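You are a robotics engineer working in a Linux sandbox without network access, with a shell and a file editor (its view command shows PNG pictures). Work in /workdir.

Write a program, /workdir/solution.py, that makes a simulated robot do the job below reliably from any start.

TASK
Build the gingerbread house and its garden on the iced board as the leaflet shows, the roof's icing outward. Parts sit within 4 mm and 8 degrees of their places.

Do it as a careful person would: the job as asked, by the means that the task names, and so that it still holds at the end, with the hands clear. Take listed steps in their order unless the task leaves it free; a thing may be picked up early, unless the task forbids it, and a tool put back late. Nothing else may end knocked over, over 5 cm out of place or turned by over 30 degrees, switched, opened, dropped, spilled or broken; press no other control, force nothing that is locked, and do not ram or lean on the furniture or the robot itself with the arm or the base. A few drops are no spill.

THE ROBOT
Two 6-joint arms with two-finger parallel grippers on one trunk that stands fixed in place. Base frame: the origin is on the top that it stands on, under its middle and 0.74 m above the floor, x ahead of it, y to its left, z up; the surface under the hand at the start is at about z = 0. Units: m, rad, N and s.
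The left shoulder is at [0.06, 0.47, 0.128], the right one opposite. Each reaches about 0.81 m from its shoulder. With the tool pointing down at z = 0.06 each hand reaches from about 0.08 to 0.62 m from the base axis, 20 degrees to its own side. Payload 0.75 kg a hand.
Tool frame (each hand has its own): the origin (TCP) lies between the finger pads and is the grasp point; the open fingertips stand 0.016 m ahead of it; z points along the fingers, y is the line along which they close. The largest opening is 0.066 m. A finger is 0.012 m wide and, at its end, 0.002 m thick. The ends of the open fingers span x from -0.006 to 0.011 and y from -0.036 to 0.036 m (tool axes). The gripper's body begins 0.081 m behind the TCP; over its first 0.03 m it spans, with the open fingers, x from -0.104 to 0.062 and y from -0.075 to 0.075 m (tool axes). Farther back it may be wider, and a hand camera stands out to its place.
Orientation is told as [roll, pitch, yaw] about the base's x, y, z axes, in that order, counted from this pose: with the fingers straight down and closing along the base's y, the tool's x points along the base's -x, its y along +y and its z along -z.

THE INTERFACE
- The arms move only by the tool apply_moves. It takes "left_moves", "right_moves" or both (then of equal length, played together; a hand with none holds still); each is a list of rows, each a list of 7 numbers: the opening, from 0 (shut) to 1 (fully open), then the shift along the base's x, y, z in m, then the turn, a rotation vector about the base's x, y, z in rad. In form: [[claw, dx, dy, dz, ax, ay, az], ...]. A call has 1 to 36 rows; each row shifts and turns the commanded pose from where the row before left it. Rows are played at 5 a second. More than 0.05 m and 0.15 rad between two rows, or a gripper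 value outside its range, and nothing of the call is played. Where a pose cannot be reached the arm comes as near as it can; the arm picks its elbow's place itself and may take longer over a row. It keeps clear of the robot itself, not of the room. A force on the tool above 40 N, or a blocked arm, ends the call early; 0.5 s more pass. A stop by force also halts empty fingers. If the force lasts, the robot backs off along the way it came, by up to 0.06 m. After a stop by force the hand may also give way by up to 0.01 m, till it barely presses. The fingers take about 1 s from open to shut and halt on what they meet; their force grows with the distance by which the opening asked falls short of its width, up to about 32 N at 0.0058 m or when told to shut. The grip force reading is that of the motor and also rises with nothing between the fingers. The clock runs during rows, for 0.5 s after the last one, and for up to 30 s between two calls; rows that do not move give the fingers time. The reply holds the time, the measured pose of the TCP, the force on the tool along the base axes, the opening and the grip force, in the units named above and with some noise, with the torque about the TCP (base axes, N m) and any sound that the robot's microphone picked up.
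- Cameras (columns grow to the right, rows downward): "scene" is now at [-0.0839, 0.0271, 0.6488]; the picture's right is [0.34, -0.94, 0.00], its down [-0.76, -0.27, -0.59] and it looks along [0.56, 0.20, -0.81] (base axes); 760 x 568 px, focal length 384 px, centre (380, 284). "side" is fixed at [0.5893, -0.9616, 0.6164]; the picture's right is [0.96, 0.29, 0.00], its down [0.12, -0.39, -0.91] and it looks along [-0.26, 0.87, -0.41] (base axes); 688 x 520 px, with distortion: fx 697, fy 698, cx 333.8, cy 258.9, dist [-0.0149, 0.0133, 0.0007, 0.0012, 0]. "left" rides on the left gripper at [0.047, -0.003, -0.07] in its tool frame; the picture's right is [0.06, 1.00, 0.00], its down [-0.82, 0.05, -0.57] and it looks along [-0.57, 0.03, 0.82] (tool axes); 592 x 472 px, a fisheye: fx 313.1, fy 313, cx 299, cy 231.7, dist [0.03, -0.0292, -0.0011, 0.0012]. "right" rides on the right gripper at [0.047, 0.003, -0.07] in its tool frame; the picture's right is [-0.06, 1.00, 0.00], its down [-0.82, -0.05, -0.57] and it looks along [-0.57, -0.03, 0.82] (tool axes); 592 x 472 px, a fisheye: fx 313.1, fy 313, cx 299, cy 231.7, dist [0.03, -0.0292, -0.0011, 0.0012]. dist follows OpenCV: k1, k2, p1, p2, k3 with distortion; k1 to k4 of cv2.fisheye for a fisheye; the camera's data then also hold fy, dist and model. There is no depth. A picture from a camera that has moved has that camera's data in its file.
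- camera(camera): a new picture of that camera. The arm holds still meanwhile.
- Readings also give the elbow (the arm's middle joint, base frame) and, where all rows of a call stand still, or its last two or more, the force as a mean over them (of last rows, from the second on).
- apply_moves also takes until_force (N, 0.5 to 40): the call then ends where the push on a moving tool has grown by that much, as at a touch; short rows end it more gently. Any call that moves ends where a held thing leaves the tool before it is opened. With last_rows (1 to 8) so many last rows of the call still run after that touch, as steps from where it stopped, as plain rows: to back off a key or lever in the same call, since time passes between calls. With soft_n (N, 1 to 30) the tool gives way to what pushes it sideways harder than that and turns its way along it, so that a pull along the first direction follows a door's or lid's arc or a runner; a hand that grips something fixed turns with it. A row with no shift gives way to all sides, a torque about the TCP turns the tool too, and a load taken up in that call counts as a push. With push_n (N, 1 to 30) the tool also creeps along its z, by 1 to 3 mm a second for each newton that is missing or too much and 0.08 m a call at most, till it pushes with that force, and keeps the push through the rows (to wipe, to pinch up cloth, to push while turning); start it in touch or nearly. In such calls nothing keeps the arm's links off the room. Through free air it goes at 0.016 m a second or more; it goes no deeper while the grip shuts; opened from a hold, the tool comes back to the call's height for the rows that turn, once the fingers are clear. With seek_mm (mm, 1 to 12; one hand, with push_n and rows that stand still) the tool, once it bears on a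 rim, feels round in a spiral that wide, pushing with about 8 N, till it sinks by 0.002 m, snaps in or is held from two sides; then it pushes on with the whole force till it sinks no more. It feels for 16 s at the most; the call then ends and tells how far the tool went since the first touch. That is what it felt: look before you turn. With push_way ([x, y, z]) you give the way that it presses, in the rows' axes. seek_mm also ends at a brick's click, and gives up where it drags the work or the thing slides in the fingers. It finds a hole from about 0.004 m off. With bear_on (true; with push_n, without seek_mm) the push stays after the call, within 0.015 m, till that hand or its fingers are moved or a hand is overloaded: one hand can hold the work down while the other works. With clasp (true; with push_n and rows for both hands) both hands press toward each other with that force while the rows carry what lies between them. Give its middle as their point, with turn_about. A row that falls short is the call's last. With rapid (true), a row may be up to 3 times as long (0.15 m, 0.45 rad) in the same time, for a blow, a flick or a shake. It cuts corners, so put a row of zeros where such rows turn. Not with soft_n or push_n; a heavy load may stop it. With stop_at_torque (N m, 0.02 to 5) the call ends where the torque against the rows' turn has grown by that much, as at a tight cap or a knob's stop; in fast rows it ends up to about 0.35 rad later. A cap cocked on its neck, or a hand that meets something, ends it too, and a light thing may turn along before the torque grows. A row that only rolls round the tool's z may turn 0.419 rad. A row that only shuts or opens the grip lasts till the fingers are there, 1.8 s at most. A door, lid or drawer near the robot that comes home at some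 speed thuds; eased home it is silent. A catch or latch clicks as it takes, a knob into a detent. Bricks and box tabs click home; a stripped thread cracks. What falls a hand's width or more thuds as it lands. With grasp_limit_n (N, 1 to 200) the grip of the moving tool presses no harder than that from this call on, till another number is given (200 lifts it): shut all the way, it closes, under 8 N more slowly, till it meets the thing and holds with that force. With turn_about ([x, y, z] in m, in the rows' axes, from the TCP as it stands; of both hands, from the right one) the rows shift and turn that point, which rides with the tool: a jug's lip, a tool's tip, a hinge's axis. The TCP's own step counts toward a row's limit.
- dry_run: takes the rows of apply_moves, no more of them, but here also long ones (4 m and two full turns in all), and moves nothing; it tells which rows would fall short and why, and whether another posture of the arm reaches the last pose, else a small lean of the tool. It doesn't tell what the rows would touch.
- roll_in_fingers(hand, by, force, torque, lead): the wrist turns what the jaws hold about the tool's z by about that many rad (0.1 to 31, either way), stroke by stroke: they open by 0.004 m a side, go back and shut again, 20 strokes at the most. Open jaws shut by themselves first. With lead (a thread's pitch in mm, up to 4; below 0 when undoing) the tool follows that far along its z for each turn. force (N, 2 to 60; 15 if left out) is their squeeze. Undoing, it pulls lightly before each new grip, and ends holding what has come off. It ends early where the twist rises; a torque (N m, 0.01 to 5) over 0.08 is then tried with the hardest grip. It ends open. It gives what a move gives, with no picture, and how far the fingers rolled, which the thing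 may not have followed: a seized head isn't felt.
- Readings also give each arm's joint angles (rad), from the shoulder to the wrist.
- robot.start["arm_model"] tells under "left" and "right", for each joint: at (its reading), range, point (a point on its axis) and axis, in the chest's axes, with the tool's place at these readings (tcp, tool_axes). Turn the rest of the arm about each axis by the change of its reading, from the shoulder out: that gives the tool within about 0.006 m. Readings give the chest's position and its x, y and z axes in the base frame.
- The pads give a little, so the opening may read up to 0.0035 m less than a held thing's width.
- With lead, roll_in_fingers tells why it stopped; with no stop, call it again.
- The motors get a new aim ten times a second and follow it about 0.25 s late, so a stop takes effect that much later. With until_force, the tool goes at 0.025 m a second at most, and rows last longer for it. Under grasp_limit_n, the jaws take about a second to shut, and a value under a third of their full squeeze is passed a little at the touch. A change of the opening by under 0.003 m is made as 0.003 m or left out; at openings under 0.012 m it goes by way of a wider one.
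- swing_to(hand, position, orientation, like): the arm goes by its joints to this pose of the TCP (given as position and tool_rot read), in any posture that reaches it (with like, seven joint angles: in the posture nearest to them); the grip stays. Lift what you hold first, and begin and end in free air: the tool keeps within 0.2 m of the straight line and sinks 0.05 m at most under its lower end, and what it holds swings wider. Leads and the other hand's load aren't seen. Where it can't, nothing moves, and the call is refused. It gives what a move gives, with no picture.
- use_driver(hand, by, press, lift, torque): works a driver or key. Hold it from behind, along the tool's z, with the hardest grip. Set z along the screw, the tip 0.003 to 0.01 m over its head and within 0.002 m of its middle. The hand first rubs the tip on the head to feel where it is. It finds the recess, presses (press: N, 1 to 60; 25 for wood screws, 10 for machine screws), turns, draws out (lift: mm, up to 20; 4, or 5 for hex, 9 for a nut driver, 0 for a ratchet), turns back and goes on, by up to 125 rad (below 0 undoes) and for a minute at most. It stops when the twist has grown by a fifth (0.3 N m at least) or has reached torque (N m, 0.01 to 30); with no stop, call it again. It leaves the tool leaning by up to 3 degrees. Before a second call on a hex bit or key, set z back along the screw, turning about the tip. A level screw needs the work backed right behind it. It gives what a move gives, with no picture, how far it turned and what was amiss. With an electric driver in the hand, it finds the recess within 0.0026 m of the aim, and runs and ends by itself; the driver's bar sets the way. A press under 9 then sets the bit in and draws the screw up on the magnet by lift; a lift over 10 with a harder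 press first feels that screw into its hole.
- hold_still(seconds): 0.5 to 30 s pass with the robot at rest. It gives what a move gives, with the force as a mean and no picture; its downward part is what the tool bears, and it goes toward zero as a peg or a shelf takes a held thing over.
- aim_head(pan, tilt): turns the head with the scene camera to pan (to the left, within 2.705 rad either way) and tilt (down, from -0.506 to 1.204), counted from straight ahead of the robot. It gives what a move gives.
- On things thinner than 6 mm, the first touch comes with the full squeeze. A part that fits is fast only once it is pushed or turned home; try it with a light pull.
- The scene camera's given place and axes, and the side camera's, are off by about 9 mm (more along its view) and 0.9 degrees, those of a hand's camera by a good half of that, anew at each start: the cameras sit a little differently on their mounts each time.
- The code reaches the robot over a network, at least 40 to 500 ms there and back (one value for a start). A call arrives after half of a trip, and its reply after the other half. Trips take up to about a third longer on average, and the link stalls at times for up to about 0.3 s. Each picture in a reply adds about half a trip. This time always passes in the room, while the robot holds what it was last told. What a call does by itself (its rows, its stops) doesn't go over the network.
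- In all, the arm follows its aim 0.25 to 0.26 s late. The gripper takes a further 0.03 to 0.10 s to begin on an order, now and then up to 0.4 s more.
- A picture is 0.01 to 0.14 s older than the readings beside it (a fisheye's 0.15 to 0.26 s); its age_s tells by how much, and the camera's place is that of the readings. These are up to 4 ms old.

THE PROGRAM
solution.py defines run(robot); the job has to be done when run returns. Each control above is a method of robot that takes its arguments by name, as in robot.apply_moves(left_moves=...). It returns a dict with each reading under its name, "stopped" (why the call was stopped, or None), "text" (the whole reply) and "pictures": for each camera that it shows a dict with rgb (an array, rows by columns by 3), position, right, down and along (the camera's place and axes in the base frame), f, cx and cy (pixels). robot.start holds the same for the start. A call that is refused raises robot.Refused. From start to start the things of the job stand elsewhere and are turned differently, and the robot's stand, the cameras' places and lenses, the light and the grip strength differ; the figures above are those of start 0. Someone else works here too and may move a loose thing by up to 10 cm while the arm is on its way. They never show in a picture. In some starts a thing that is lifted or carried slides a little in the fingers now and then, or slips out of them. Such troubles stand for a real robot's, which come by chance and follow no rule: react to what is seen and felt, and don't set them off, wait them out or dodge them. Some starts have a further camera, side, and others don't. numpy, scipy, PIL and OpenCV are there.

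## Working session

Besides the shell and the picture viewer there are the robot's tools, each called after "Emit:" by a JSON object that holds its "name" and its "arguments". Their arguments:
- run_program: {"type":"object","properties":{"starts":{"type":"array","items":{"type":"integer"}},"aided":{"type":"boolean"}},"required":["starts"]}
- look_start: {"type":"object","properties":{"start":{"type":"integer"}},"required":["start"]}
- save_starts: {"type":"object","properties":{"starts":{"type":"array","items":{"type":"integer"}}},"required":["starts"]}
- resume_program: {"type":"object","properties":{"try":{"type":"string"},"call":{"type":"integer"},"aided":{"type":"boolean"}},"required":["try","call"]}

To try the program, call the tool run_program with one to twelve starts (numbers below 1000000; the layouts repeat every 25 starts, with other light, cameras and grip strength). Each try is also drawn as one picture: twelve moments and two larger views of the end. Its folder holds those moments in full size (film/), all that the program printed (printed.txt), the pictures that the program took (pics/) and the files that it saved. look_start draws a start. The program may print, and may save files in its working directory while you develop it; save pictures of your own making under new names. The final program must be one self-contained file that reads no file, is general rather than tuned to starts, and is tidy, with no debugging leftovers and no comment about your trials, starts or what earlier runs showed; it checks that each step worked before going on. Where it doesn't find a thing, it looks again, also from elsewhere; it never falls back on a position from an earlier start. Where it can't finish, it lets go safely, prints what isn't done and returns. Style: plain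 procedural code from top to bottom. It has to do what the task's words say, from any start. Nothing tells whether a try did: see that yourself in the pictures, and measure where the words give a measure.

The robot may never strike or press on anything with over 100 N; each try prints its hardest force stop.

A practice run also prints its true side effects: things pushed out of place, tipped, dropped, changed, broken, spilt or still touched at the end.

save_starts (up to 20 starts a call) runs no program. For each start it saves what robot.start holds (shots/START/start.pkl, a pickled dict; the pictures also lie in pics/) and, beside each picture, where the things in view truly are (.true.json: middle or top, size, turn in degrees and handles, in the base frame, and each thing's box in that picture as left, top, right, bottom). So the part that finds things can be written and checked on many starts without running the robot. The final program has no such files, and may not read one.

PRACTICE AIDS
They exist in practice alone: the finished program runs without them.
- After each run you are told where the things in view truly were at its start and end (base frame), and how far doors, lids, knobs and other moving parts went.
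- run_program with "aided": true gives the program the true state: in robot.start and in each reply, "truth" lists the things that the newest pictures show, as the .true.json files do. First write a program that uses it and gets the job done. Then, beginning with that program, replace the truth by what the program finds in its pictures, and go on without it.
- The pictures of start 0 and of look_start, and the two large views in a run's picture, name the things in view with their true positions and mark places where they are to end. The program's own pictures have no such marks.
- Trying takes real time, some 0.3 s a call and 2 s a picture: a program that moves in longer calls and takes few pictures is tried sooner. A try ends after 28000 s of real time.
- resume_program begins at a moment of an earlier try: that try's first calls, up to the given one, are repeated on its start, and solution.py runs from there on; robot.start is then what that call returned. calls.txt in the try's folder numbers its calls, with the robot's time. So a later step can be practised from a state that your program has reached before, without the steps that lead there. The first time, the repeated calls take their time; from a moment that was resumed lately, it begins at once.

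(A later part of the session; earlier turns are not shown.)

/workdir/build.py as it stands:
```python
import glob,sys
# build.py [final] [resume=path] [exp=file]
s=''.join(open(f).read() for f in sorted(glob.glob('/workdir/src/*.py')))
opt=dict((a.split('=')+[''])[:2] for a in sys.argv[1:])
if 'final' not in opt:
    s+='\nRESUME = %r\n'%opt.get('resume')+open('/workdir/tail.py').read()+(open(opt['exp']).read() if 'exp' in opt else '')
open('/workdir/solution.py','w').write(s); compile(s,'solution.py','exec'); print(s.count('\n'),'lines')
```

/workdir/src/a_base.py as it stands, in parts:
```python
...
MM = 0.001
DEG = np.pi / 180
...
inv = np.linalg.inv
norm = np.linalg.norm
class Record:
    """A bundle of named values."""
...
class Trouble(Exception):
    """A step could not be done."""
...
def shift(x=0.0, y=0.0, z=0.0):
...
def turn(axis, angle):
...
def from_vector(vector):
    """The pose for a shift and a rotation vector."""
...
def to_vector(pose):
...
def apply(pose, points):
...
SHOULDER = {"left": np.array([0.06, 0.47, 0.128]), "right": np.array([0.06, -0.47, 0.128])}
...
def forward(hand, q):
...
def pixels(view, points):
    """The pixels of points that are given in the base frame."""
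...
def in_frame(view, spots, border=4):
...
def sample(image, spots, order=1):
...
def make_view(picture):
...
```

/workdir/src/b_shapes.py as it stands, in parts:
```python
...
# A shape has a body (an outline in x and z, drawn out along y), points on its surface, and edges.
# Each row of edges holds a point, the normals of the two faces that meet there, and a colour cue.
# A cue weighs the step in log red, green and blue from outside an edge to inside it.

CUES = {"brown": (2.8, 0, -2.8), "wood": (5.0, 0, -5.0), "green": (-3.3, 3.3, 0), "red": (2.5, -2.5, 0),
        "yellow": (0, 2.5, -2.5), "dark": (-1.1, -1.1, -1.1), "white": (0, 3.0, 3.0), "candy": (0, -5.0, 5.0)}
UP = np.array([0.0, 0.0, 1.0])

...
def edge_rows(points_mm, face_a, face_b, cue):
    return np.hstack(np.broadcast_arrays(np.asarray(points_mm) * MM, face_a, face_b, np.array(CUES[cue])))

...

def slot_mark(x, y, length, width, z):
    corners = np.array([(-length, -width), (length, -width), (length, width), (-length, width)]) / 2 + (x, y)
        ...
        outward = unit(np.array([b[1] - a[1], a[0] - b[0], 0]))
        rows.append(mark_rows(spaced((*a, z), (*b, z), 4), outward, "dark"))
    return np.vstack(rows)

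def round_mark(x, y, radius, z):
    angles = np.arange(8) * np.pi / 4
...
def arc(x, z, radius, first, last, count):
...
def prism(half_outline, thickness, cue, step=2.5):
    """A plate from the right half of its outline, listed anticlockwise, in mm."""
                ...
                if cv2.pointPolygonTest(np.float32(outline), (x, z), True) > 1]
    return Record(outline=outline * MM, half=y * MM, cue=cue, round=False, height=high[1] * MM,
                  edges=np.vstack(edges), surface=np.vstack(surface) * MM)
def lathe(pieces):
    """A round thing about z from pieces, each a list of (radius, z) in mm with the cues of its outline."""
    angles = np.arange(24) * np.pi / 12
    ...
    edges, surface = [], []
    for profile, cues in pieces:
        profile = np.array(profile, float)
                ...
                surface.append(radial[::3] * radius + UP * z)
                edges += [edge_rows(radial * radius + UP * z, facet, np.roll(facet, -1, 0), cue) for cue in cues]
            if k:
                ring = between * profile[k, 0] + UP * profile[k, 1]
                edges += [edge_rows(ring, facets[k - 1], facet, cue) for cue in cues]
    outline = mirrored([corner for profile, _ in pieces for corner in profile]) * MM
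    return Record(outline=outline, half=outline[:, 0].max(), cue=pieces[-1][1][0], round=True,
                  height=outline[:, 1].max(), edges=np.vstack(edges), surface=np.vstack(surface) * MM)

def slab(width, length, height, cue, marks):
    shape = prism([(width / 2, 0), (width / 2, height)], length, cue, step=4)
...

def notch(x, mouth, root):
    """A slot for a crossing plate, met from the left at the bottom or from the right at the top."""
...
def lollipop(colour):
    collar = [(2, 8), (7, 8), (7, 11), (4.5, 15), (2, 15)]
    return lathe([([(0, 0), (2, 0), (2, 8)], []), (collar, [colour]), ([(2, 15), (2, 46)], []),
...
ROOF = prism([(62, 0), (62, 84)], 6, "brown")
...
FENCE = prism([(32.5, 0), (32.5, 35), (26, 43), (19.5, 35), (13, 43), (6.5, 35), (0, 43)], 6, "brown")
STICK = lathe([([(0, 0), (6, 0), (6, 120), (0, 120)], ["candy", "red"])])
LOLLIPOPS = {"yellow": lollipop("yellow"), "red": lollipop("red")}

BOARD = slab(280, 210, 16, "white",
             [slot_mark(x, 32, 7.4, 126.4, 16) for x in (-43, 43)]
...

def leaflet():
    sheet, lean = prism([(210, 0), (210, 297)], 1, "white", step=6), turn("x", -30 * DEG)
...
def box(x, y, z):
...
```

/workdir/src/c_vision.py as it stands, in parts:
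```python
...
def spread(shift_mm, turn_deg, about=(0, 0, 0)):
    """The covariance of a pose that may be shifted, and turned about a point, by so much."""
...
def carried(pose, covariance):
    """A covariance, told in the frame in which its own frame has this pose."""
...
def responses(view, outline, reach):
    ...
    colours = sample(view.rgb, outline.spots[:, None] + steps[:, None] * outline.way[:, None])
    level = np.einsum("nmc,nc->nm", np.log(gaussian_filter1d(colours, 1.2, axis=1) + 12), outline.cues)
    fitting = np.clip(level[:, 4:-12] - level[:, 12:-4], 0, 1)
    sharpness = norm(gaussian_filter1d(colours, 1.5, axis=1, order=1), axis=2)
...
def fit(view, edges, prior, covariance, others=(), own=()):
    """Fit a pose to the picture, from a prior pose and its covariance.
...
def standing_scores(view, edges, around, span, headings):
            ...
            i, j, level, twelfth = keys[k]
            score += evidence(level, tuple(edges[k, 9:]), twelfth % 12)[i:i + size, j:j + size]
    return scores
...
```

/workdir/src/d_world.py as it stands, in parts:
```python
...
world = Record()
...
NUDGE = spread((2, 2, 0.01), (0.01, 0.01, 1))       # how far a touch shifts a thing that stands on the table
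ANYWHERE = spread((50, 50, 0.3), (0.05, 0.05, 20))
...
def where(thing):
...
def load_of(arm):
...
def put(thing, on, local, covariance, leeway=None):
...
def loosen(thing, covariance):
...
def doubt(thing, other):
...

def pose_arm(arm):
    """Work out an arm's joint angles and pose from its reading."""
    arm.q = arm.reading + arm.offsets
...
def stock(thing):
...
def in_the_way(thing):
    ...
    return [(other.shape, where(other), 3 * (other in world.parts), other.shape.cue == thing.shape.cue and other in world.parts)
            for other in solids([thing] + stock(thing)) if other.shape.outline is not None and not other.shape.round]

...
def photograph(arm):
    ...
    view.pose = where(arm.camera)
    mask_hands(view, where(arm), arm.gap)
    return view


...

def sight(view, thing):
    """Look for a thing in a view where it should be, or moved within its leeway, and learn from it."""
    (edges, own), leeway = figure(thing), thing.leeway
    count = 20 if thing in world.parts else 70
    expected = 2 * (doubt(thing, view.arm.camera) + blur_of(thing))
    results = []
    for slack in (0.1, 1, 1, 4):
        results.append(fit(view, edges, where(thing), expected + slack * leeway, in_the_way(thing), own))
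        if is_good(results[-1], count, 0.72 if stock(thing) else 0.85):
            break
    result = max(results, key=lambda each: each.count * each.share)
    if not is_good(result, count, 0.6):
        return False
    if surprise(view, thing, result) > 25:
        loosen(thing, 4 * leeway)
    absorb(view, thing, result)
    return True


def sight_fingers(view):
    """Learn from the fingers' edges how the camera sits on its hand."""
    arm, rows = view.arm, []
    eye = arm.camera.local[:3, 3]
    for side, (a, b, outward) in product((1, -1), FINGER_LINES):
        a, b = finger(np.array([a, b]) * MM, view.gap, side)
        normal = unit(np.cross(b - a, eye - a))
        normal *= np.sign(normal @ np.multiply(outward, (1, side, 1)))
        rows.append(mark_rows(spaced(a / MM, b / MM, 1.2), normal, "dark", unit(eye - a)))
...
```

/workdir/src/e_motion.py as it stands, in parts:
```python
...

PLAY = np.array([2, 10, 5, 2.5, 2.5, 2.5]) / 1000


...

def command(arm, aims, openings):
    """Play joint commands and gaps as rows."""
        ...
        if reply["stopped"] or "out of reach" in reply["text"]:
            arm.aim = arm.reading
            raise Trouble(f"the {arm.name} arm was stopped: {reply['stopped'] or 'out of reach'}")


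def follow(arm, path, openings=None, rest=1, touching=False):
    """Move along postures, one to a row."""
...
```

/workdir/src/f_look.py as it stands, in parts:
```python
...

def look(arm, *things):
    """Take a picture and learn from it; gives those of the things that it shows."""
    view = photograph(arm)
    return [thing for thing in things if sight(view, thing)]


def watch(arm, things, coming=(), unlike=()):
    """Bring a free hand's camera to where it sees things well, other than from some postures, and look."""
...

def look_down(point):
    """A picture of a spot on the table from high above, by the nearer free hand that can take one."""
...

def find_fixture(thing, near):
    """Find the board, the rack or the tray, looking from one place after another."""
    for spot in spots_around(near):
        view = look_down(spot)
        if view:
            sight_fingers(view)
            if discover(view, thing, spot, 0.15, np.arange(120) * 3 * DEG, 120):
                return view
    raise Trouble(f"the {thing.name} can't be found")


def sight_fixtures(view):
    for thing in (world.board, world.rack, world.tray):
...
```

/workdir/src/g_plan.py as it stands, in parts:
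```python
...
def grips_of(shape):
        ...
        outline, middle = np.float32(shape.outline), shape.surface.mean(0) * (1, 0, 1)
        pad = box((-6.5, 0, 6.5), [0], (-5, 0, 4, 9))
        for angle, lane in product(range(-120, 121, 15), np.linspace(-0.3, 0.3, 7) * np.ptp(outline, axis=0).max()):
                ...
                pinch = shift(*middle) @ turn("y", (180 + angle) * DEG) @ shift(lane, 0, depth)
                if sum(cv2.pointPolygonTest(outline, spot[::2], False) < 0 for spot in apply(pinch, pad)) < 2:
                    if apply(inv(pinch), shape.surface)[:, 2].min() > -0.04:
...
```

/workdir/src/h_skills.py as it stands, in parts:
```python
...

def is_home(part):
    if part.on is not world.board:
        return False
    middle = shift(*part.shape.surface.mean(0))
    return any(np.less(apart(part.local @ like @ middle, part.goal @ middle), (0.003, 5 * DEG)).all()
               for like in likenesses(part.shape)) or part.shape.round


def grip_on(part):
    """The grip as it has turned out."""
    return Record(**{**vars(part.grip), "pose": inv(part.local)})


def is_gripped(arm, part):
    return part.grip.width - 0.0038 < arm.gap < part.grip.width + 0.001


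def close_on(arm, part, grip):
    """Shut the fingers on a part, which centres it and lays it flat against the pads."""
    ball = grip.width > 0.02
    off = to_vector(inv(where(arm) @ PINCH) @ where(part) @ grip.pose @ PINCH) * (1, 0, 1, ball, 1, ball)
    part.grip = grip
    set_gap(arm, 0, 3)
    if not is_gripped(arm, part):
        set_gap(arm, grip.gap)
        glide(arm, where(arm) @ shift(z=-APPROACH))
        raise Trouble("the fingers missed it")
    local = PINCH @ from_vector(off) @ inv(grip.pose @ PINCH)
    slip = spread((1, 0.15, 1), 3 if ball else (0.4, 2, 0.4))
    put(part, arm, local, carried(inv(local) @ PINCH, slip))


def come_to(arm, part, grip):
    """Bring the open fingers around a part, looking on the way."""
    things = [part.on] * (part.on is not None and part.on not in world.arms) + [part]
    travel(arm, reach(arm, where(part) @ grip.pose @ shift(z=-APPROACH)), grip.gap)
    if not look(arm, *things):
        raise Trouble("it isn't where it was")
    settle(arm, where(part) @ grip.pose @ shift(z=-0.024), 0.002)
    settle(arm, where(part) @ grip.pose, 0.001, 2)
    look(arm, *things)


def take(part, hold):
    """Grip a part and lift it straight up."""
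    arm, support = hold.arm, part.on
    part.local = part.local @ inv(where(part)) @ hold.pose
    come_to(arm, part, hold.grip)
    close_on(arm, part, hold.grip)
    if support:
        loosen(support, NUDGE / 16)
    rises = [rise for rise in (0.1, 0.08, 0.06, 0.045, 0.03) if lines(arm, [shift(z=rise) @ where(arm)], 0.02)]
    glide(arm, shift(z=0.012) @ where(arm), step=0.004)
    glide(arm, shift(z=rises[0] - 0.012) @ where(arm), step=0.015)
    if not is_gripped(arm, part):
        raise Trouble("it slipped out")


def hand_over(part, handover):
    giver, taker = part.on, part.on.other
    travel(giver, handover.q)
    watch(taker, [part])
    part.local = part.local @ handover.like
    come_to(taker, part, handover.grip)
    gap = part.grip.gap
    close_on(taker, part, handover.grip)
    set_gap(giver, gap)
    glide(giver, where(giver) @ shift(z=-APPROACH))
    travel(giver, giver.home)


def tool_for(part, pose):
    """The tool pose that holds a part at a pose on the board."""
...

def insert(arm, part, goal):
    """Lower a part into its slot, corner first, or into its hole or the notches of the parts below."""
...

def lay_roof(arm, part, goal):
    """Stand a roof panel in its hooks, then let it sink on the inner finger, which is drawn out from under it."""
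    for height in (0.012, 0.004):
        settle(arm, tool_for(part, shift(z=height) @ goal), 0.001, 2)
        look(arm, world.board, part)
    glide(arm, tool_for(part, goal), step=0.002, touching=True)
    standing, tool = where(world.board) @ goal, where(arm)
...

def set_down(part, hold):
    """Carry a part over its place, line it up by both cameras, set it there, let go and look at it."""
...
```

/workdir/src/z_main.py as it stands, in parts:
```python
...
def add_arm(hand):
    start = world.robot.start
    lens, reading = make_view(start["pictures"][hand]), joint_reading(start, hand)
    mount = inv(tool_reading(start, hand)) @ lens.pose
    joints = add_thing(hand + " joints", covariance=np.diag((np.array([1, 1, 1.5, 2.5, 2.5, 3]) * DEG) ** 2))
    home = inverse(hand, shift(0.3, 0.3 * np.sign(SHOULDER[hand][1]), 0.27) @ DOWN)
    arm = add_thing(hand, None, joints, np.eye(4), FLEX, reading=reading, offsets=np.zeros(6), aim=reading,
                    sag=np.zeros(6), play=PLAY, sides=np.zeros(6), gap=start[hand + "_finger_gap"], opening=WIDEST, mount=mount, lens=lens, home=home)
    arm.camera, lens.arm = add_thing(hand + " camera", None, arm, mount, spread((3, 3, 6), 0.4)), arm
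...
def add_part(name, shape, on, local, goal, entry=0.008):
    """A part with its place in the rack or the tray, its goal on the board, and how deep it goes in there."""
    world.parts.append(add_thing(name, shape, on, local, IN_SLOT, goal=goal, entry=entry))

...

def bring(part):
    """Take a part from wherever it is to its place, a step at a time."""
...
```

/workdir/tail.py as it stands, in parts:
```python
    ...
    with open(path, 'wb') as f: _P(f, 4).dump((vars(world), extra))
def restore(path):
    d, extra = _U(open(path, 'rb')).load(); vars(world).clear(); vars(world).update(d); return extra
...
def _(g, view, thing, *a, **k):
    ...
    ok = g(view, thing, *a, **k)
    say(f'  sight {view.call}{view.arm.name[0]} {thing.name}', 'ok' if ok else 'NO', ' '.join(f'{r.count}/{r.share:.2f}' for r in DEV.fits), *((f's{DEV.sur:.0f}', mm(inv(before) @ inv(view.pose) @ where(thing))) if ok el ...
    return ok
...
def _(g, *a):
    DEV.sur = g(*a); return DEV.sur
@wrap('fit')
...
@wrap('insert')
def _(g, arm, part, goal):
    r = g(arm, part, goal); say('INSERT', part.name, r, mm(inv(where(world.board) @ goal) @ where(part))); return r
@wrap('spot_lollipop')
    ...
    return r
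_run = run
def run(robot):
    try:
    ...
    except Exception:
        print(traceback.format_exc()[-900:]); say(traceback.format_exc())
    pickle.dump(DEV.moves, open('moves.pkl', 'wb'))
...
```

View /workdir/v/a.png

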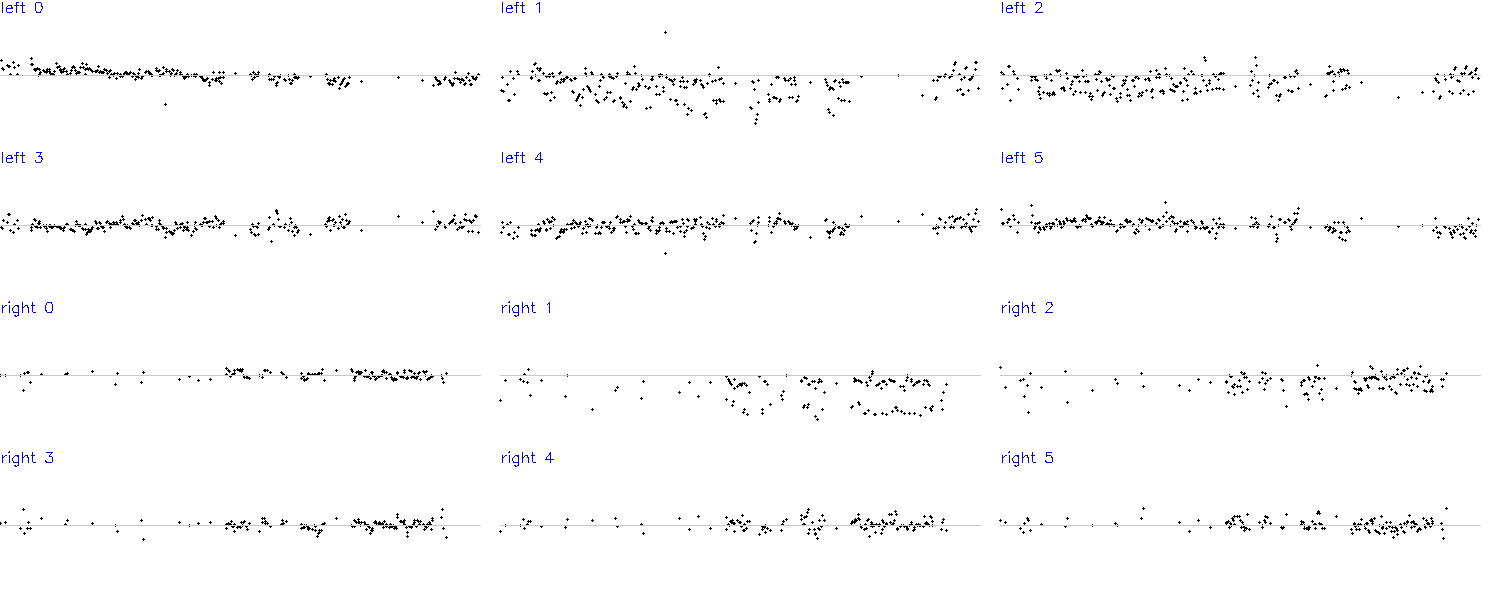

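```bash
cd /workdir; cat > ed.py <<'E'
def sub(f,*pairs):
    p='/workdir/'+(f if '.' in f else 'src/'+[x for x in __import__('os').listdir('/workdir/src') if x.startswith(f+'_')][0]); s=open(p).read()
    for a,b in zip(pairs[::2],pairs[1::2]):
        if isinstance(a,tuple):
            i=s.index(a[0]); j=s.index(a[1],i+1) if a[1] else len(s); s=s[:i]+b+s[j:]
        else:
            assert s.count(a)==1,(f,s.count(a),a); s=s.replace(a,b)
    open(p,'w').write(s)
E
python3 - <<'E'
from ed import sub
sub('b',
'''# Each row of edges holds a point, the normals of the two faces that meet there, and a colour cue.
# A cue weighs''','''# Each row of edges holds a point, the normals of the two faces that meet there, and two colour cues, of which
# either may show.  A cue weighs''',
'''"white": (0, 3.0, 3.0), "candy": (0, -5.0, 5.0)}''','''"white": (0, 3.0, 3.0),
        "striped": (0, -5.0, 5.0, 2.5, -2.5, 0)}''',
'''    return np.hstack(np.broadcast_arrays(np.asarray(points_mm) * MM, face_a, face_b, np.array(CUES[cue])))''',
'''    cues = np.resize(CUES[cue], (2, 3))
    return np.hstack(np.broadcast_arrays(np.asarray(points_mm) * MM, face_a, face_b, *cues))''',
'def slot_mark(x, y, length, width, z):','def oblong_mark(x, y, length, width, cue="dark", z=16):',
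'(*b, z), 4), outward, "dark"))','(*b, z), 4), outward, cue))',
'def round_mark(x, y, radius, z):','def round_mark(x, y, radius, z=16):',
'''each a list of (radius, z) in mm with the cues of its outline."""''','''each a list of (radius, z) in mm with the cue of its outline, if any."""''',
'for profile, cues in pieces:','for profile, cue in pieces:',
'edges += [edge_rows(radial * radius + UP * z, facet, np.roll(facet, -1, 0), cue) for cue in cues]','''if cue:
                    edges.append(edge_rows(radial * radius + UP * z, facet, np.roll(facet, -1, 0), cue))''',
'''            if k:
                ring = between * profile[k, 0] + UP * profile[k, 1]
                edges += [edge_rows(ring, facets[k - 1], facet, cue) for cue in cues]''','''            if k and cue:
                edges.append(edge_rows(between * profile[k, 0] + UP * profile[k, 1], facets[k - 1], facet, cue))''',
'cue=pieces[-1][1][0], round','cue=cue, round',
('def slab(','def notch'),'''def slab(width, length, height, cue):
    return prism([(width / 2, 0), (width / 2, height)], length, cue, step=4)


def board():
    """A red base under white icing, with the slots, the holes and the stones of the path."""
    shape = slab(280, 210, 16, "red")
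    shape.edges = np.vstack([shape.edges[shape.edges[:, 2] == 0], oblong_mark(0, 0, 280, 210, "white")]
                            + [oblong_mark(x, 32, 7.4, 126.4) for x in (-43, 43)]
                            + [oblong_mark(x, 20, 34.4, 7.4) for x in (-107, 107)]
                            + [oblong_mark(-58, -75, 38.4, 7.4), oblong_mark(58, -75, 67.4, 7.4)]
                            + [round_mark(x, -72, 2.7) for x in (-122, 122)]
                            + [round_mark(4 * (-1) ** k, -28 - 16 * k, 6) for k in range(5)])
    return shape


''',
('    collar = [(2, 8)','WALL ='),'''    collar = [(2, 8), (7.4, 8), (7.4, 11), (4, 14), (2, 14)]
    return lathe([([(0, 0), (2, 0), (2, 8)], None), (collar, colour), ([(2, 14), (2, 46)], None),
                  (arc(0, 57, 11, -80, 90, 13), colour)])


''',
'["candy", "red"])])','"striped")])',
('BOARD = slab','def leaflet'),'''BOARD = board()
RACK = slab(156, 240, 19.5, "wood")
TRAY = slab(165, 240, 20, "wood")


''')
sub('c',
'''    level = np.einsum("nmc,nc->nm", np.log(gaussian_filter1d(colours, 1.2, axis=1) + 12), outline.cues)
    fitting = np.clip(level[:, 4:-12] - level[:, 12:-4], 0, 1)''','''    level = np.log(gaussian_filter1d(colours, 1.2, axis=1) + 12) @ outline.cues.reshape(-1, 2, 3).transpose(0, 2, 1)
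    fitting = np.clip(level[:, 4:-12] - level[:, 12:-4], 0, 1).max(2)''',
'tuple(edges[k, 9:])','tuple(edges[k, 9:12])')
sub('d',
''' if other.shape.outline is not None and not other.shape.round]''',''' if other.shape.outline is not None]''',
('def sight(view','def sight_fingers'),'''def sight(view, thing):
    """Look for a thing in a view where it should be, or moved within its leeway, and learn from it.

    It counts as moved only if it fits clearly better so.  A hand's own camera sees its load too nearly edge-on
    to tell that."""
    (edges, own), own_load = figure(thing), thing.on is view.arm
    count, clear = 20 if thing in world.parts else 45, 0.72 if stock(thing) else 0.82
    expected = 2 * (doubt(thing, view.arm.camera) + blur_of(thing))
    results = []
    for slack in (0,) if own_load else (0.05, 1, 1, 4):
        result = fit(view, edges, where(thing), expected + slack * thing.leeway, in_the_way(thing), own)
        if is_good(result, count, 0.6):
            result.moved = surprise(view, thing, result) > 20
            if not result.moved or result.share > 0.9 * clear and not own_load:
                results.append(result)
                if result.share > clear and not result.moved:
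                    break
    if not results:
        return False
    result = max(results, key=lambda each: each.count * each.share / (1.3 if each.moved else 1))
    if result.moved:
        loosen(thing, 4 * thing.leeway)
    absorb(view, thing, result)
    return True


''',
'''    mask_hands(view, where(arm), arm.gap)
    return view''','''    mask_hands(view, where(arm), arm.gap)
    arm.view = view
    return view''')
sub('e',
('def command(','def follow'),'''def aim_at_reading(arm):
    arm.aim, arm.sent = arm.reading, forward(arm.name, arm.reading)


def command(arm, aims, openings):
    """Play joint commands and gaps as rows."""
    rows = []
    for arm.aim, arm.opening in zip(aims, openings):
        tool = forward(arm.name, arm.aim)
        step = np.r_[tool[:3, 3] - arm.sent[:3, 3], to_vector(tool @ inv(arm.sent))[3:]]
        count = 1 + int(max(norm(step[:3]) / 0.049, norm(step[3:]) / 0.149))
        step = np.round(step / count, 4)
        rows += [[float(np.clip(arm.opening / WIDEST, 0, 1)), *map(float, step)]] * count
        arm.sent[:3, 3] += count * step[:3]
        arm.sent[:3, :3] = from_vector(count * step)[:3, :3] @ arm.sent[:3, :3]
    for first in range(0, len(rows), 36):
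        reply = world.robot.apply_moves(**{arm.name + "_moves": rows[first:first + 36]})
        take_readings(reply)
        if reply["stopped"] or "out of reach" in reply["text"]:
            aim_at_reading(arm)
            raise Trouble(f"the {arm.name} arm was stopped: {reply['stopped'] or 'out of reach'}")


''',
'''        arm.aim = arm.reading
        raise Trouble(f"the {arm.name} arm didn't follow")''','''        aim_at_reading(arm)
        raise Trouble(f"the {arm.name} arm didn't follow")''',
'PLAY = np.array([2, 10, 5, 2.5, 2.5, 2.5]) / 1000','PLAY = np.array([2, 10, 5, 2.5, 2.5, 2.5]) / 1000\nSAG = np.array([0, -12, -7, 0, 0, 0]) / 1000')
sub('g',
'pad = box((-6.5, 0, 6.5), [0], (-5, 0, 4, 9))','pad = box((-6.5, 0, 6.5), [0], (-11, -5, 0, 4, 9))',
'apply(pinch, pad)) < 2:','apply(pinch, pad)) < 3:')
sub('f',
('def find_fixture','def sight_fixtures'),'''def find_fixture(thing, near):
    """Find the board, the rack or the tray, looking from one place after another."""
    for spot in spots_around(near):
        view = look_down(spot)
        if view:
            sight_fingers(view)
            if discover(view, thing, spot, 0.15, np.arange(120) * 3 * DEG, 120):
                return view
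    raise Trouble(f"the {thing.name} can't be found")


''',
('def look(arm','def watch'),'''def look(arm, *things):
    """Take a picture and learn from it; tells for each of the things whether it shows."""
    view = photograph(arm)
    return [sight(view, thing) for thing in things]


''',
('def watch','def look_down'),'''def watch(arm, things, coming=(), tries=3):
    """Bring a free hand's camera to where it sees things well, and look, till each has shown."""
    middle = apply(where(things[0]), things[0].shape.surface.mean(0))
    options = viewpoints(arm, middle, (0.15, 0.3), 0.1, coming) + viewpoints(arm, middle, (0.3, 0.45), 0.1, coming)[:15]
    if room(arm, [arm.q], WIDEST, scenery_for(arm, coming))[0] > 0.025:
        options.append(arm.q)
    options.sort(key=lambda q: view_worth(arm, q, things) - 0.5 * norm(q - arm.q) + (q is arm.q), reverse=True)
    seen = np.zeros(len(things), bool)
    while options and tries and not seen.all():
        best, tries = options[0], tries - 1
        if best is not arm.q or arm.opening < WIDEST:
            travel(arm, best, WIDEST)
        seen |= look(arm, *things[::-1])[::-1]
        options = [q for q in options if norm((q - best)[:5]) > 0.5]
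    return seen


''')
sub('z',
'''    lens, reading = make_view(start["pictures"][hand]), joint_reading(start, hand)
''','''    lens, reading = make_view(start["pictures"][hand]), joint_reading(start, hand)
    world.robot.swing_to(hand=hand, position=start[hand + "_position"], orientation=start[hand + "_tool_rot"],
                         like=start[hand + "_joint angles"])
''',
'''offsets=np.zeros(6), aim=reading,
                    sag=np.zeros(6), play''','''offsets=np.zeros(6),
                    sag=SAG, play''',
'''    pose_arm(arm)
    return arm''','''    aim_at_reading(arm)
    pose_arm(arm)
    return arm''',
('def bring','def run'),'''def next_step(part):
    if part.lost:
        find_again(part)
    elif part.on in world.arms:
        _, end, handover = plan(part, [Record(arm=part.on, grip=grip_on(part), cost=0)], 0.02)
        set_down(part, end) if end else hand_over(part, handover)
    else:
        take(part, plan(part, best_holds(part, [where(part)], 0.035, 0.1), 0.1)[0])


def bring(part):
    """Take a part from wherever it is to its place, a step at a time."""
    troubles = 0
    for _ in range(20):
        if is_home(part) or troubles == 4:
            break
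        try:
            next_step(part)
        except Trouble as trouble:
            print(f"{part.name}: {trouble}")
            troubles += 1
    if not is_home(part):
        raise Trouble(f"the {part.name} isn't in its place")


def build():
    for part in world.parts:
        bring(part)
    for arm in world.arms:
        travel(arm, arm.home, WIDEST)


''',
'goal=goal, entry=entry))','goal=goal, entry=entry, lost=False))')
sub('h',
('def is_home','def grip_on'),'''def is_home(part):
    if part.on is not world.board or part.lost:
        return False
    middle = shift(z=part.shape.height / 2)
    for like in likenesses(part.shape):
        off = to_vector(inv(part.goal @ middle) @ part.local @ like @ middle)
        if norm(off[:3]) < 0.003 and norm(off[3:5] if part.shape.round else off[3:]) < 6 * DEG:
            return True
    return False


def find_again(part):
    """Look for a part that wasn't where it should be."""
    if part.on in (world.board, world.rack, world.tray):
        free = min((arm for arm in world.arms if not load_of(arm)), key=lambda arm: norm(SHOULDER[arm.name] - where(part)[:3, 3]))
        seen, support_seen = watch(free, [part, part.on])
        if not support_seen:
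            find_fixture(part.on, where(part.on)[:3, 3])
            seen, _ = watch(free, [part, part.on])
        part.lost = not seen
    if part.lost and part.shape in LOLLIPOPS.values():
        find_lollipop(part, where(part)[:3, 3])
        part.lost = False
    if part.lost:
        raise Trouble("it can't be found")


def check_grip(arm, part):
    if not is_gripped(arm, part):
        put(part, None, where(part), ANYWHERE)
        part.lost = True
        raise Trouble("it slipped out of the fingers")


''',
('def come_to','def tool_for'),'''def come_to(arm, part, grip):
    """Bring the open fingers around a part, looking on the way."""
    things = [part.on] * (part.on is not None and part.on not in world.arms) + [part]
    travel(arm, reach(arm, where(part) @ grip.pose @ shift(z=-APPROACH)), grip.gap)
    if not any(look(arm, *things)) and part.on not in world.arms:
        part.lost = True
        raise Trouble("it isn't where it was")
    settle(arm, where(part) @ grip.pose @ shift(z=-0.027), 0.002)
    settle(arm, where(part) @ grip.pose, 0.0012, 2)
    look(arm, *things)


def take(part, hold):
    """Grip a part and lift it straight up."""
    arm, support = hold.arm, part.on
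    part.local = part.local @ inv(where(part)) @ hold.pose
    come_to(arm, part, hold.grip)
    close_on(arm, part, hold.grip)
    if support:
        loosen(support, NUDGE / 16)
    tool = where(arm)
    paths = [lines(arm, [shift(z=rise) @ tool], 0.004) for rise in (0.1, 0.08, 0.06, 0.045, 0.03, 0.015)]
    path = next(filter(None, paths))
    follow(arm, path[:3] + path[::-4][::-1])
    check_grip(arm, part)


def hand_over(part, handover):
    giver, taker = part.on, part.on.other
    travel(giver, handover.q)
    check_grip(giver, part)
    loosen(part, part.leeway)
    if not watch(taker, [part]).all():
        raise Trouble("it can't be seen in the hand")
    part.local = part.local @ handover.like
    come_to(taker, part, handover.grip)
    gap = part.grip.gap
    close_on(taker, part, handover.grip)
    set_gap(giver, gap)
    glide(giver, where(giver) @ shift(z=-APPROACH))
    travel(giver, giver.home)
    check_grip(taker, part)


''',
'''    part.grip = grip
    set_gap(arm, 0, 3)
    if not is_gripped(arm, part):
        set_gap(arm, grip.gap)
        glide(arm, where(arm) @ shift(z=-APPROACH))
        raise Trouble("the fingers missed it")
''','''    set_gap(arm, 0, 2)
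    if not is_gripped(arm, grip):
        set_gap(arm, grip.gap)
        glide(arm, where(arm) @ shift(z=-APPROACH))
        part.lost = part.on not in world.arms
        raise Trouble("the fingers missed it")
    part.grip = grip
''',
'''def is_gripped(arm, part):
    return part.grip.width - 0.0038 < arm.gap < part.grip.width + 0.001''','''def is_gripped(arm, grip):
    return max(grip.width - 0.004, 0.0006) < arm.gap < grip.width + 0.001''',
'if not is_gripped(arm, part):\n        put','if not is_gripped(arm, part.grip):\n        put',
'''    slip = spread((1, 0.15, 1), 3 if ball else (0.4, 2, 0.4))
    put(part, arm, local, carried(inv(local) @ PINCH, slip))''','''    sliding = spread((2.5, 0.15, 2.5), 3 if ball else (0.4, 3, 0.4))
    put(part, arm, local, carried(inv(local) @ PINCH, sliding))''',
('def insert','def lay_roof'),'''def line_up(arm, part, pose):
    """Hold a part at a pose just over its place, as the cameras of both hands see it."""
    settle(arm, tool_for(part, shift(z=0.006) @ pose), 0.001, 2)
    look(arm, world.board, part)
    settle(arm, tool_for(part, pose), 0.001, 1)
    look(arm.other, world.board, part)
    settle(arm, tool_for(part, pose), 0.0006)


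def insert(arm, part, goal, aside):
    """Lower a part into its slot, corner first, or into its hole or the notches of the parts below."""
    if part.entry > 0.01 or part.shape.round:
        start = shift(z=part.entry + 0.003) @ goal @ shift(*aside)
        stages = [[shift(z=part.entry - 0.005) @ goal @ shift(*aside)]]
        stages += [[shift(z=height) @ goal] for height in np.linspace(part.entry, 0, 2 + int(part.entry / 0.04))[1:]]
    else:
        foot = part.shape.outline[part.shape.outline[:, 1] == 0, 0].max()

        def cocked(inward, across, height, raised):
            return goal @ shift(foot - inward, across, height) @ turn("y", raised / (2 * foot)) @ shift(-foot)

        start = cocked(0.002, aside[1], 0.011, 0.004)
        stages = [[cocked(0.002, aside[1], 0.0045, 0.004)], [cocked(-0.0005, 0, 0.004, 0.004)],
                  [cocked(-0.0005, 0, 0.002, 0.001), goal]]
    line_up(arm, part, start)
    for poses in stages:
        glide(arm, *(tool_for(part, pose) for pose in poses), step=0.003 if part.entry < 0.01 else 0.005, touching=True)
    loosen(part, part.leeway / 4)
    loosen(world.board, NUDGE / 16)
    look(arm.other, world.board, part)
    if 0.0007 < sunk(part, goal) < 0.004:
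        glide(arm, shift(z=-0.0005) @ tool_for(part, goal), touching=True)
    return sunk(part, goal) < 0.0025


''',
'''    for height in (0.012, 0.004):
        settle(arm, tool_for(part, shift(z=height) @ goal), 0.001, 2)
        look(arm, world.board, part)
''','''    line_up(arm, part, shift(z=0.005) @ goal)
''',
('def set_down',''),'''def shows_icing(view, part):
    """Whether the face of a roof panel that shows in a view is iced, and whether it should be."""
    side = np.sign(apply(inv(where(part)), view.pose[:3, 3])[1])
    spots = pixels(view, apply(where(part), box(np.arange(-52, 53), [3 * side], np.arange(10, 75))))
    colours = np.log(sample(view.rgb, spots[in_frame(view, spots) & (sample(view.hidden, spots, 0) == 0)]) + 12)
    return np.mean(colours[:, 2] > np.quantile(colours[:, 2], 0.25) + 0.5), side < 0


def set_down(part, hold):
    """Carry a part over its place, line it up by both cameras, set it there, let go and look at it."""
    arm, board = hold.arm, world.board
    goal = inv(where(board)) @ hold.pose
    over = shift(z=part.entry + 0.02) @ goal
    travel(arm, reach(arm, tool_for(part, over), hold.q))
    check_grip(arm, part)
    loosen(part, part.leeway)
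    coming = [hold.q, reach(arm, hold.pose @ hold.grip.pose @ shift(z=-APPROACH), hold.q)]
    seen, board_seen = watch(arm.other, [part, board], coming)
    if not board_seen:
        find_fixture(board, where(board)[:3, 3])
    if not (seen and board_seen):
        raise Trouble("it can't be seen over its place")
    if part.shape is ROOF:
        print("icing", shows_icing(arm.other.view, part))
        lay_roof(arm, part, goal)
    elif part.shape is STICK:
        line_up(arm, part, shift(z=0.003) @ goal)
        settle(arm, tool_for(part, goal), 0.0007, 2)
    else:
        for aside in np.array([(0, 0), (0, 0), (0.6, 1), (-0.6, -1), (-1, 0.6), (1, -0.6)]) * MM:
            if insert(arm, part, goal, aside):
                break
            glide(arm, shift(z=part.entry + 0.015 - sunk(part, goal)) @ where(arm), step=0.005)
            check_grip(arm, part)
            watch(arm.other, [part, board], coming)
        else:
            raise Trouble("it doesn't go in")
    if part.shape is not ROOF:
        set_gap(arm, part.grip.gap)
    put(part, board, part.goal if part.shape in (ROOF, STICK) else goal, PLACED)
    glide(arm, where(arm) @ shift(z=-APPROACH), step=0.007)
    part.lost = not any([look(each, board, part)[1] for each in (arm, arm.other)])
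''')
sub('tail.py',
"def _(g, arm, part, goal):\n    r = g(arm, part, goal)","def _(g, arm, part, goal, aside):\n    r = g(arm, part, goal, aside)",
"print(traceback.format_exc()[-900:])","print(traceback.format_exc()[-200:])",
"_run = run\n","_print = print\ndef print(*a, **k):\n    if not k: say('PRINT', *a)\n    _print(*a, **k)\n_run = run\n",
"DEV.sur = g(*a); return DEV.sur","DEV.sur = a[2].sur = g(*a); return DEV.sur",
"""' '.join(f'{r.count}/{r.share:.2f}' for r in DEV.fits), *((f's{DEV.sur:.0f}', mm(""","""' '.join(f'{r.count}/{r.share:.2f}s{getattr(r, "sur", -1):.0f}' for r in DEV.fits), *((mm(""",
"@ where(thing))) if ok else ()))","@ where(thing)),) if ok else ()))")
E
sed -i 's/^def restore(path):/def restore(path):/' tail.py; python3 build.py && python3 tp.py 4 12 | cut -c1-150
```

```text
1822 linesTraceback (most recent call last):
  File "/workdir/tp.py", line 16, in <module>
    layout(n); out=[]; t0=time.time()
    ~~~~~~^^^
  File "/workdir/tp.py", line 5, in layout
    set_up(Fake(n)); world.floor=0; world.side_wall=.62
    ~~~~~~^^^^^^^^^
  File "/workdir/src/z_main.py", line 29, in set_up
    left, right = world.arms = [add_arm(hand) for hand in HANDS]
                                ~~~~~~~^^^^^^
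  File "/workdir/src/z_main.py", line 8, in add_arm
    world.robot.swing_to(hand=hand, position=start[hand + "_position"], orientation=start[hand + "_tool_rot"],
    ^^^^^^^^^^^^^^^^^^^^
AttributeError: 'Fake' object has no attribute 'swing_to'
```

```bash
cd /workdir; echo "    def swing_to(s,**k): pass" > /tmp/x; sed -i "/def __init__(s,n): s.start=pickle/r /tmp/x" dv.py; (python3 tp.py 4 10 & python3 tp.py 12 13; wait) | cut -c1-150
```

```text
4 [261. 147. -19.] L00 L00 L00 L00 L00 L00 L21 L11 LRL00 L14 LR04 L01 L11 LR01 LRL00 30s
12 [255. 132.  -7.] L00 L00 L00 L00 L00 L00 L22 L11 LRL00 LRL03 R14 R01 RL01 X0/21 LR01 33s
10 [302. 170.  12.] L21 L00 L00 L00 L00 L00 L22 L11 LRL00 LR04 LRL03 L11 L11 R32 RL00 25s
13 [173. 163.  93.] L11 L00 L00 L00 L00 L00 L22 R10 LRL01 R03 L14 R11 L11 RL00 L21 24s
```

Emit:
{"name": "run_program", "arguments": {"starts": [0,4,12,17]}}

```text
start 0: the program ran to its end; ended at 596 s after 276 calls; force stops 0; side effects: none; picture: runs/015_start0/film.png
truly, at the start (base frame, m): iced house board middle [0.227, 0.148, 0.008], turned 93.0 degrees; gingerbread side wall middle [0.245, 0.432, 0.048], turned -83.0 degrees; gingerbread roof panel middle [0.325, 0.442, 0.05], turned -83.0 degrees; gingerbread door gable middle [0.404, 0.452, 0.07], turned -83.0 degrees; lower tree half middle [0.341, -0.083, 0.042], turned -91.0 degrees; pointed tree half middle [0.386, -0.083, 0.051], turned -91.0 degrees; gingerbread side wall middle [0.285, 0.437, 0.048], turned -83.0 degrees; gingerbread roof panel middle [0.364, 0.447, 0.05], turned -83.0 degrees; gingerbread window gable middle [0.444, 0.458, 0.07], turned -83.0 degrees; lower tree half middle [0.34, -0.167, 0.042], turned -91.0 degrees; pointed tree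 half middle [0.385, -0.167, 0.051], turned -91.0 degrees; gingerbread man middle [0.296, -0.08, 0.047], turned -91.0 degrees; gingerbread fence middle [0.295, -0.16, 0.034], turned -91.0 degrees; lollipop middle [0.382, 0.071, 0.009], turned 118.0 degrees; lollipop middle [0.494, -0.142, 0.009], turned 35.0 degrees; striped candy stick middle [0.246, -0.124, 0.03], turned -91.0 degrees
truly, at the end (base frame, m): iced house board middle [0.227, 0.148, 0.008], turned 93.0 degrees; gingerbread side wall middle [0.198, 0.102, 0.048], turned -177.0 degrees; gingerbread roof panel middle [0.198, 0.113, 0.114], turned 3.0 degrees; gingerbread door gable middle [0.239, 0.148, 0.078], turned 93.0 degrees; lower tree half middle [0.341, -0.083, 0.042], turned -91.0 degrees; pointed tree half middle [0.386, -0.083, 0.051], turned -91.0 degrees; gingerbread side wall middle [0.194, 0.188, 0.048], turned 3.0 degrees; gingerbread roof panel middle [0.197, 0.179, 0.114], turned -177.0 degrees; gingerbread window gable middle [0.154, 0.143, 0.078], turned -87.0 degrees; lower tree half middle [0.34, -0.167, 0.042], turned -91.0 degrees; pointed tree half middle [0.385, -0.167, 0.051], turned -91.0 degrees; gingerbread man middle [0.296, -0.08, 0.047], turned -91.0 degrees; gingerbread fence middle [0.295, -0.16, 0.034], turned -91.0 degrees; lollipop middle [0.382, 0.071, 0.009], turned 118.0 degrees; lollipop middle [0.494, -0.142, 0.009], turned 35.0 degrees; striped candy stick middle [0.246, -0.124, 0.03], turned -91.0 degrees
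icing (np.float64(0.2895688875489901), np.True_)
icing (np.float64(0.0), np.False_)
roof panel: no way was found to bring the roof panel to its place
roof panel: no way was found to bring the roof panel to its place
roof panel: no way was found to bring the roof panel to its place
roof panel: no way was found to bring the roof panel to its place
1685, in build
    bring(part)
    ~~~~~^^^^^^
  File "solution.py", line 1680, in bring
    raise Trouble(f"the {part.name} isn't in its place")
<run_path>.Trouble: the roof panel isn't in its place

calls 276 real 630 cpu 73 sim 594.3

start 4: the program ran to its end; ended at 615 s after 275 calls; force stops 0; side effects: gb ridge is still touched; picture: runs/015_start4/film.png
truly, at the start (base frame, m): iced house board middle [0.261, 0.147, 0.008], turned -19.0 degrees; gingerbread side wall middle [0.198, 0.409, 0.048], turned -78.0 degrees; gingerbread roof panel middle [0.276, 0.426, 0.05], turned -78.0 degrees; gingerbread door gable middle [0.354, 0.442, 0.07], turned -78.0 degrees; lower tree half middle [0.317, -0.087, 0.042], turned -95.0 degrees; pointed tree half middle [0.362, -0.091, 0.051], turned -95.0 degrees; gingerbread side wall middle [0.237, 0.417, 0.048], turned -78.0 degrees; gingerbread roof panel middle [0.315, 0.434, 0.05], turned -78.0 degrees; gingerbread window gable middle [0.393, 0.45, 0.07], turned -78.0 degrees; lower tree half middle [0.31, -0.171, 0.042], turned -95.0 degrees; pointed tree half middle [0.354, -0.175, 0.051], turned -95.0 degrees; gingerbread man middle [0.272, -0.081, 0.047], turned -95.0 degrees; gingerbread fence middle [0.265, -0.161, 0.034], turned -95.0 degrees; lollipop middle [0.465, 0.206, 0.009], turned -36.0 degrees; lollipop middle [0.465, 0.122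, 0.009], turned -116.0 degrees; striped candy stick middle [0.218, -0.121, 0.03], turned -95.0 degrees
truly, at the end (base frame, m): iced house board middle [0.261, 0.147, 0.008], turned -19.0 degrees; gingerbread side wall middle [0.231, 0.191, 0.048], turned 71.0 degrees; gingerbread roof panel middle [0.24, 0.186, 0.115], turned -109.0 degrees; gingerbread door gable middle [0.258, 0.136, 0.078], turned 161.0 degrees; lower tree half middle [0.317, -0.087, 0.042], turned -95.0 degrees; pointed tree half middle [0.362, -0.091, 0.051], turned -95.0 degrees; gingerbread side wall middle [0.312, 0.164, 0.048], turned -109.0 degrees; gingerbread roof panel middle [0.304, 0.165, 0.115], turned 71.0 degrees; gingerbread window gable middle [0.286, 0.218, 0.078], turned -19.0 degrees; lower tree half middle [0.31, -0.171, 0.042], turned -95.0 degrees; pointed tree half middle [0.355, -0.175, 0.051], turned -95.0 degrees; gingerbread man middle [0.273, -0.082, 0.047], turned -95.0 degrees; gingerbread fence middle [0.266, -0.161, 0.034], turned -95.0 degrees; lollipop middle [0.465, 0.206, 0.009], turned -36.0 degrees; lollipop middle [0.465, 0.122, 0.009], turned -116.0 degrees; striped candy stick middle [0.273, 0.176, 0.181], turned 72.0 degrees
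icing (np.float64(0.0), np.False_)
icing (np.float64(0.3153046062407132), np.True_)
candy stick: it can't be seen over its place
candy stick: it can't be seen over its place
candy stick: it can't be seen over its place
candy stick: it can't be seen over its place
685, in build
    bring(part)
    ~~~~~^^^^^^
  File "solution.py", line 1680, in bring
    raise Trouble(f"the {part.name} isn't in its place")
<run_path>.Trouble: the candy stick isn't in its place

calls 275 real 647 cpu 74 sim 614.9

start 12: the program ran to its end; ended at 598 s after 279 calls; force stops 0; side effects: gb ridge is still touched; picture: runs/015_start12/film.png
truly, at the start (base frame, m): iced house board middle [0.255, 0.132, 0.008], turned -7.0 degrees; gingerbread side wall middle [0.251, 0.435, 0.048], turned -111.0 degrees; gingerbread roof panel middle [0.325, 0.406, 0.05], turned -111.0 degrees; gingerbread door gable middle [0.4, 0.377, 0.07], turned -111.0 degrees; lower tree half middle [0.309, -0.107, 0.042], turned -65.0 degrees; pointed tree half middle [0.349, -0.089, 0.051], turned -65.0 degrees; gingerbread side wall middle [0.288, 0.421, 0.048], turned -111.0 degrees; gingerbread roof panel middle [0.362, 0.391, 0.05], turned -111.0 degrees; gingerbread window gable middle [0.437, 0.362, 0.07], turned -111.0 degrees; lower tree half middle [0.344, -0.184, 0.042], turned -65.0 degrees; pointed tree half middle [0.385, -0.165, 0.051], turned -65.0 degrees; gingerbread man middle [0.267, -0.125, 0.047], turned -65.0 degrees; gingerbread fence middle [0.3, -0.197, 0.034], turned -65.0 degrees; lollipop middle [0.406, 0.117, 0.009], turned 177.0 degrees; lollipop middle [0.477, 0.048, 0.009], turned 27.0 degrees; striped candy stick middle [0.24, -0.185, 0.03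], turned -65.0 degrees
truly, at the end (base frame, m): iced house board middle [0.255, 0.132, 0.008], turned -7.0 degrees; gingerbread side wall middle [0.219, 0.168, 0.048], turned -97.0 degrees; gingerbread roof panel middle [0.228, 0.166, 0.114], turned -97.0 degrees; gingerbread door gable middle [0.256, 0.12, 0.078], turned -7.0 degrees; lower tree half middle [0.309, -0.107, 0.042], turned -65.0 degrees; pointed tree half middle [0.349, -0.089, 0.051], turned -65.0 degrees; gingerbread side wall middle [0.303, 0.157, 0.048], turned -97.0 degrees; gingerbread roof panel middle [0.425, 0.154, 0.016], turned 51.0 degrees; gingerbread window gable middle [0.267, 0.206, 0.078], turned 172.0 degrees; lower tree half middle [0.344, -0.184, 0.042], turned -65.0 degrees; pointed tree half middle [0.385, -0.165, 0.051], turned -65.0 degrees; gingerbread man middle [0.267, -0.125, 0.047], turned -65.0 degrees; gingerbread fence middle [0.3, -0.197, 0.034], turned -65.0 degrees; lollipop middle [0.43, 0.109, 0.009], turned -141.0 degrees; lollipop middle [0.477, 0.048, 0.009], turned 27.0 degrees; striped candy stick middle [0.259, 0.165, 0.182], turned 82.0 degrees
icing (np.float64(0.34549763033175357), np.True_)
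icing (np.float64(0.35702041452392086), np.True_)
candy stick: it can't be seen over its place
candy stick: it can't be seen over its place
candy stick: it can't be seen over its place
candy stick: it can't be seen over its place
685, in build
    bring(part)
    ~~~~~^^^^^^
  File "solution.py", line 1680, in bring
    raise Trouble(f"the {part.name} isn't in its place")
<run_path>.Trouble: the candy stick isn't in its place

calls 279 real 622 cpu 76 sim 597.7

start 17: the program ran to its end; ended at 809 s after 388 calls; force stops 1, the hardest at 40 N; side effects: gb tip0 is still touched; picture: runs/015_start17/film.png
truly, at the start (base frame, m): iced house board middle [0.292, 0.142, 0.008], turned -88.0 degrees; gingerbread side wall middle [0.249, 0.481, 0.048], turned -106.0 degrees; gingerbread roof panel middle [0.326, 0.46, 0.05], turned -106.0 degrees; gingerbread door gable middle [0.403, 0.438, 0.07], turned -106.0 degrees; lower tree half middle [0.245, -0.078, 0.042], turned -83.0 degrees; pointed tree half middle [0.29, -0.073, 0.051], turned -83.0 degrees; gingerbread side wall middle [0.288, 0.471, 0.048], turned -106.0 degrees; gingerbread roof panel middle [0.365, 0.449, 0.05], turned -106.0 degrees; gingerbread window gable middle [0.442, 0.428, 0.07], turned -106.0 degrees; lower tree half middle [0.255, -0.161, 0.042], turned -83.0 degrees; pointed tree half middle [0.3, -0.156, 0.051], turned -83.0 degrees; gingerbread man middle [0.201, -0.081, 0.047], turned -83.0 degrees; gingerbread fence middle [0.21, -0.161, 0.034], turned -83.0 degrees; lollipop middle [0.309, 0.256, 0.025], turned -24.0 degrees; lollipop middle [0.406, -0.01, 0.009], turned -41.0 degrees; striped candy stick middle [0.156, -0.131, 0.03], turned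 -83.0 degrees
truly, at the end (base frame, m): iced house board middle [0.292, 0.142, 0.008], turned -88.0 degrees; gingerbread side wall middle [0.322, 0.187, 0.048], turned -178.0 degrees; gingerbread roof panel middle [0.323, 0.178, 0.114], turned -178.0 degrees; gingerbread door gable middle [0.28, 0.144, 0.078], turned -88.0 degrees; lower tree half middle [0.309, 0.25, 0.037], turned -87.0 degrees; pointed tree half middle [0.316, 0.003, 0.27], turned -79.0 degrees; gingerbread side wall middle [0.325, 0.102, 0.048], turned -178.0 degrees; gingerbread roof panel middle [0.325, 0.112, 0.114], turned 2.0 degrees; gingerbread window gable middle [0.367, 0.146, 0.078], turned 92.0 degrees; lower tree half middle [0.316, 0.035, 0.037], turned 91.0 degrees; pointed tree half middle [0.3, -0.156, 0.051], turned -83.0 degrees; gingerbread man middle [0.2, -0.081, 0.047], turned -83.0 degrees; gingerbread fence middle [0.209, -0.161, 0.034], turned -83.0 degrees; lollipop middle [0.297, 0.267, 0.022], turned -17.0 degrees; lollipop middle [0.406, -0.01, 0.009], turned -41.0 degrees; striped candy stick middle [0.323, 0.145, 0.149], turned -178.0 degrees
icing (np.float64(0.0), np.False_)
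icing (np.float64(0.2675452038001839), np.True_)
candy stick: it can't be seen over its place
candy stick: it can't be seen over its place
lower tree half: the left arm was stopped: stopped in row 3 (left hand): the force on the tool passed its limit at 40 N (the readings are from after the stop); the commanded pose is now the measured one
pointed tree half: it slipped out of the fingers
pointed tree half: it can't be found
pointed tree half: it can't be found
pointed tree half: it can't be found
n build
    bring(part)
    ~~~~~^^^^^^
  File "solution.py", line 1680, in bring
    raise Trouble(f"the {part.name} isn't in its place")
<run_path>.Trouble: the pointed tree half isn't in its place

calls 388 real 859 cpu 87 sim 808.8
```

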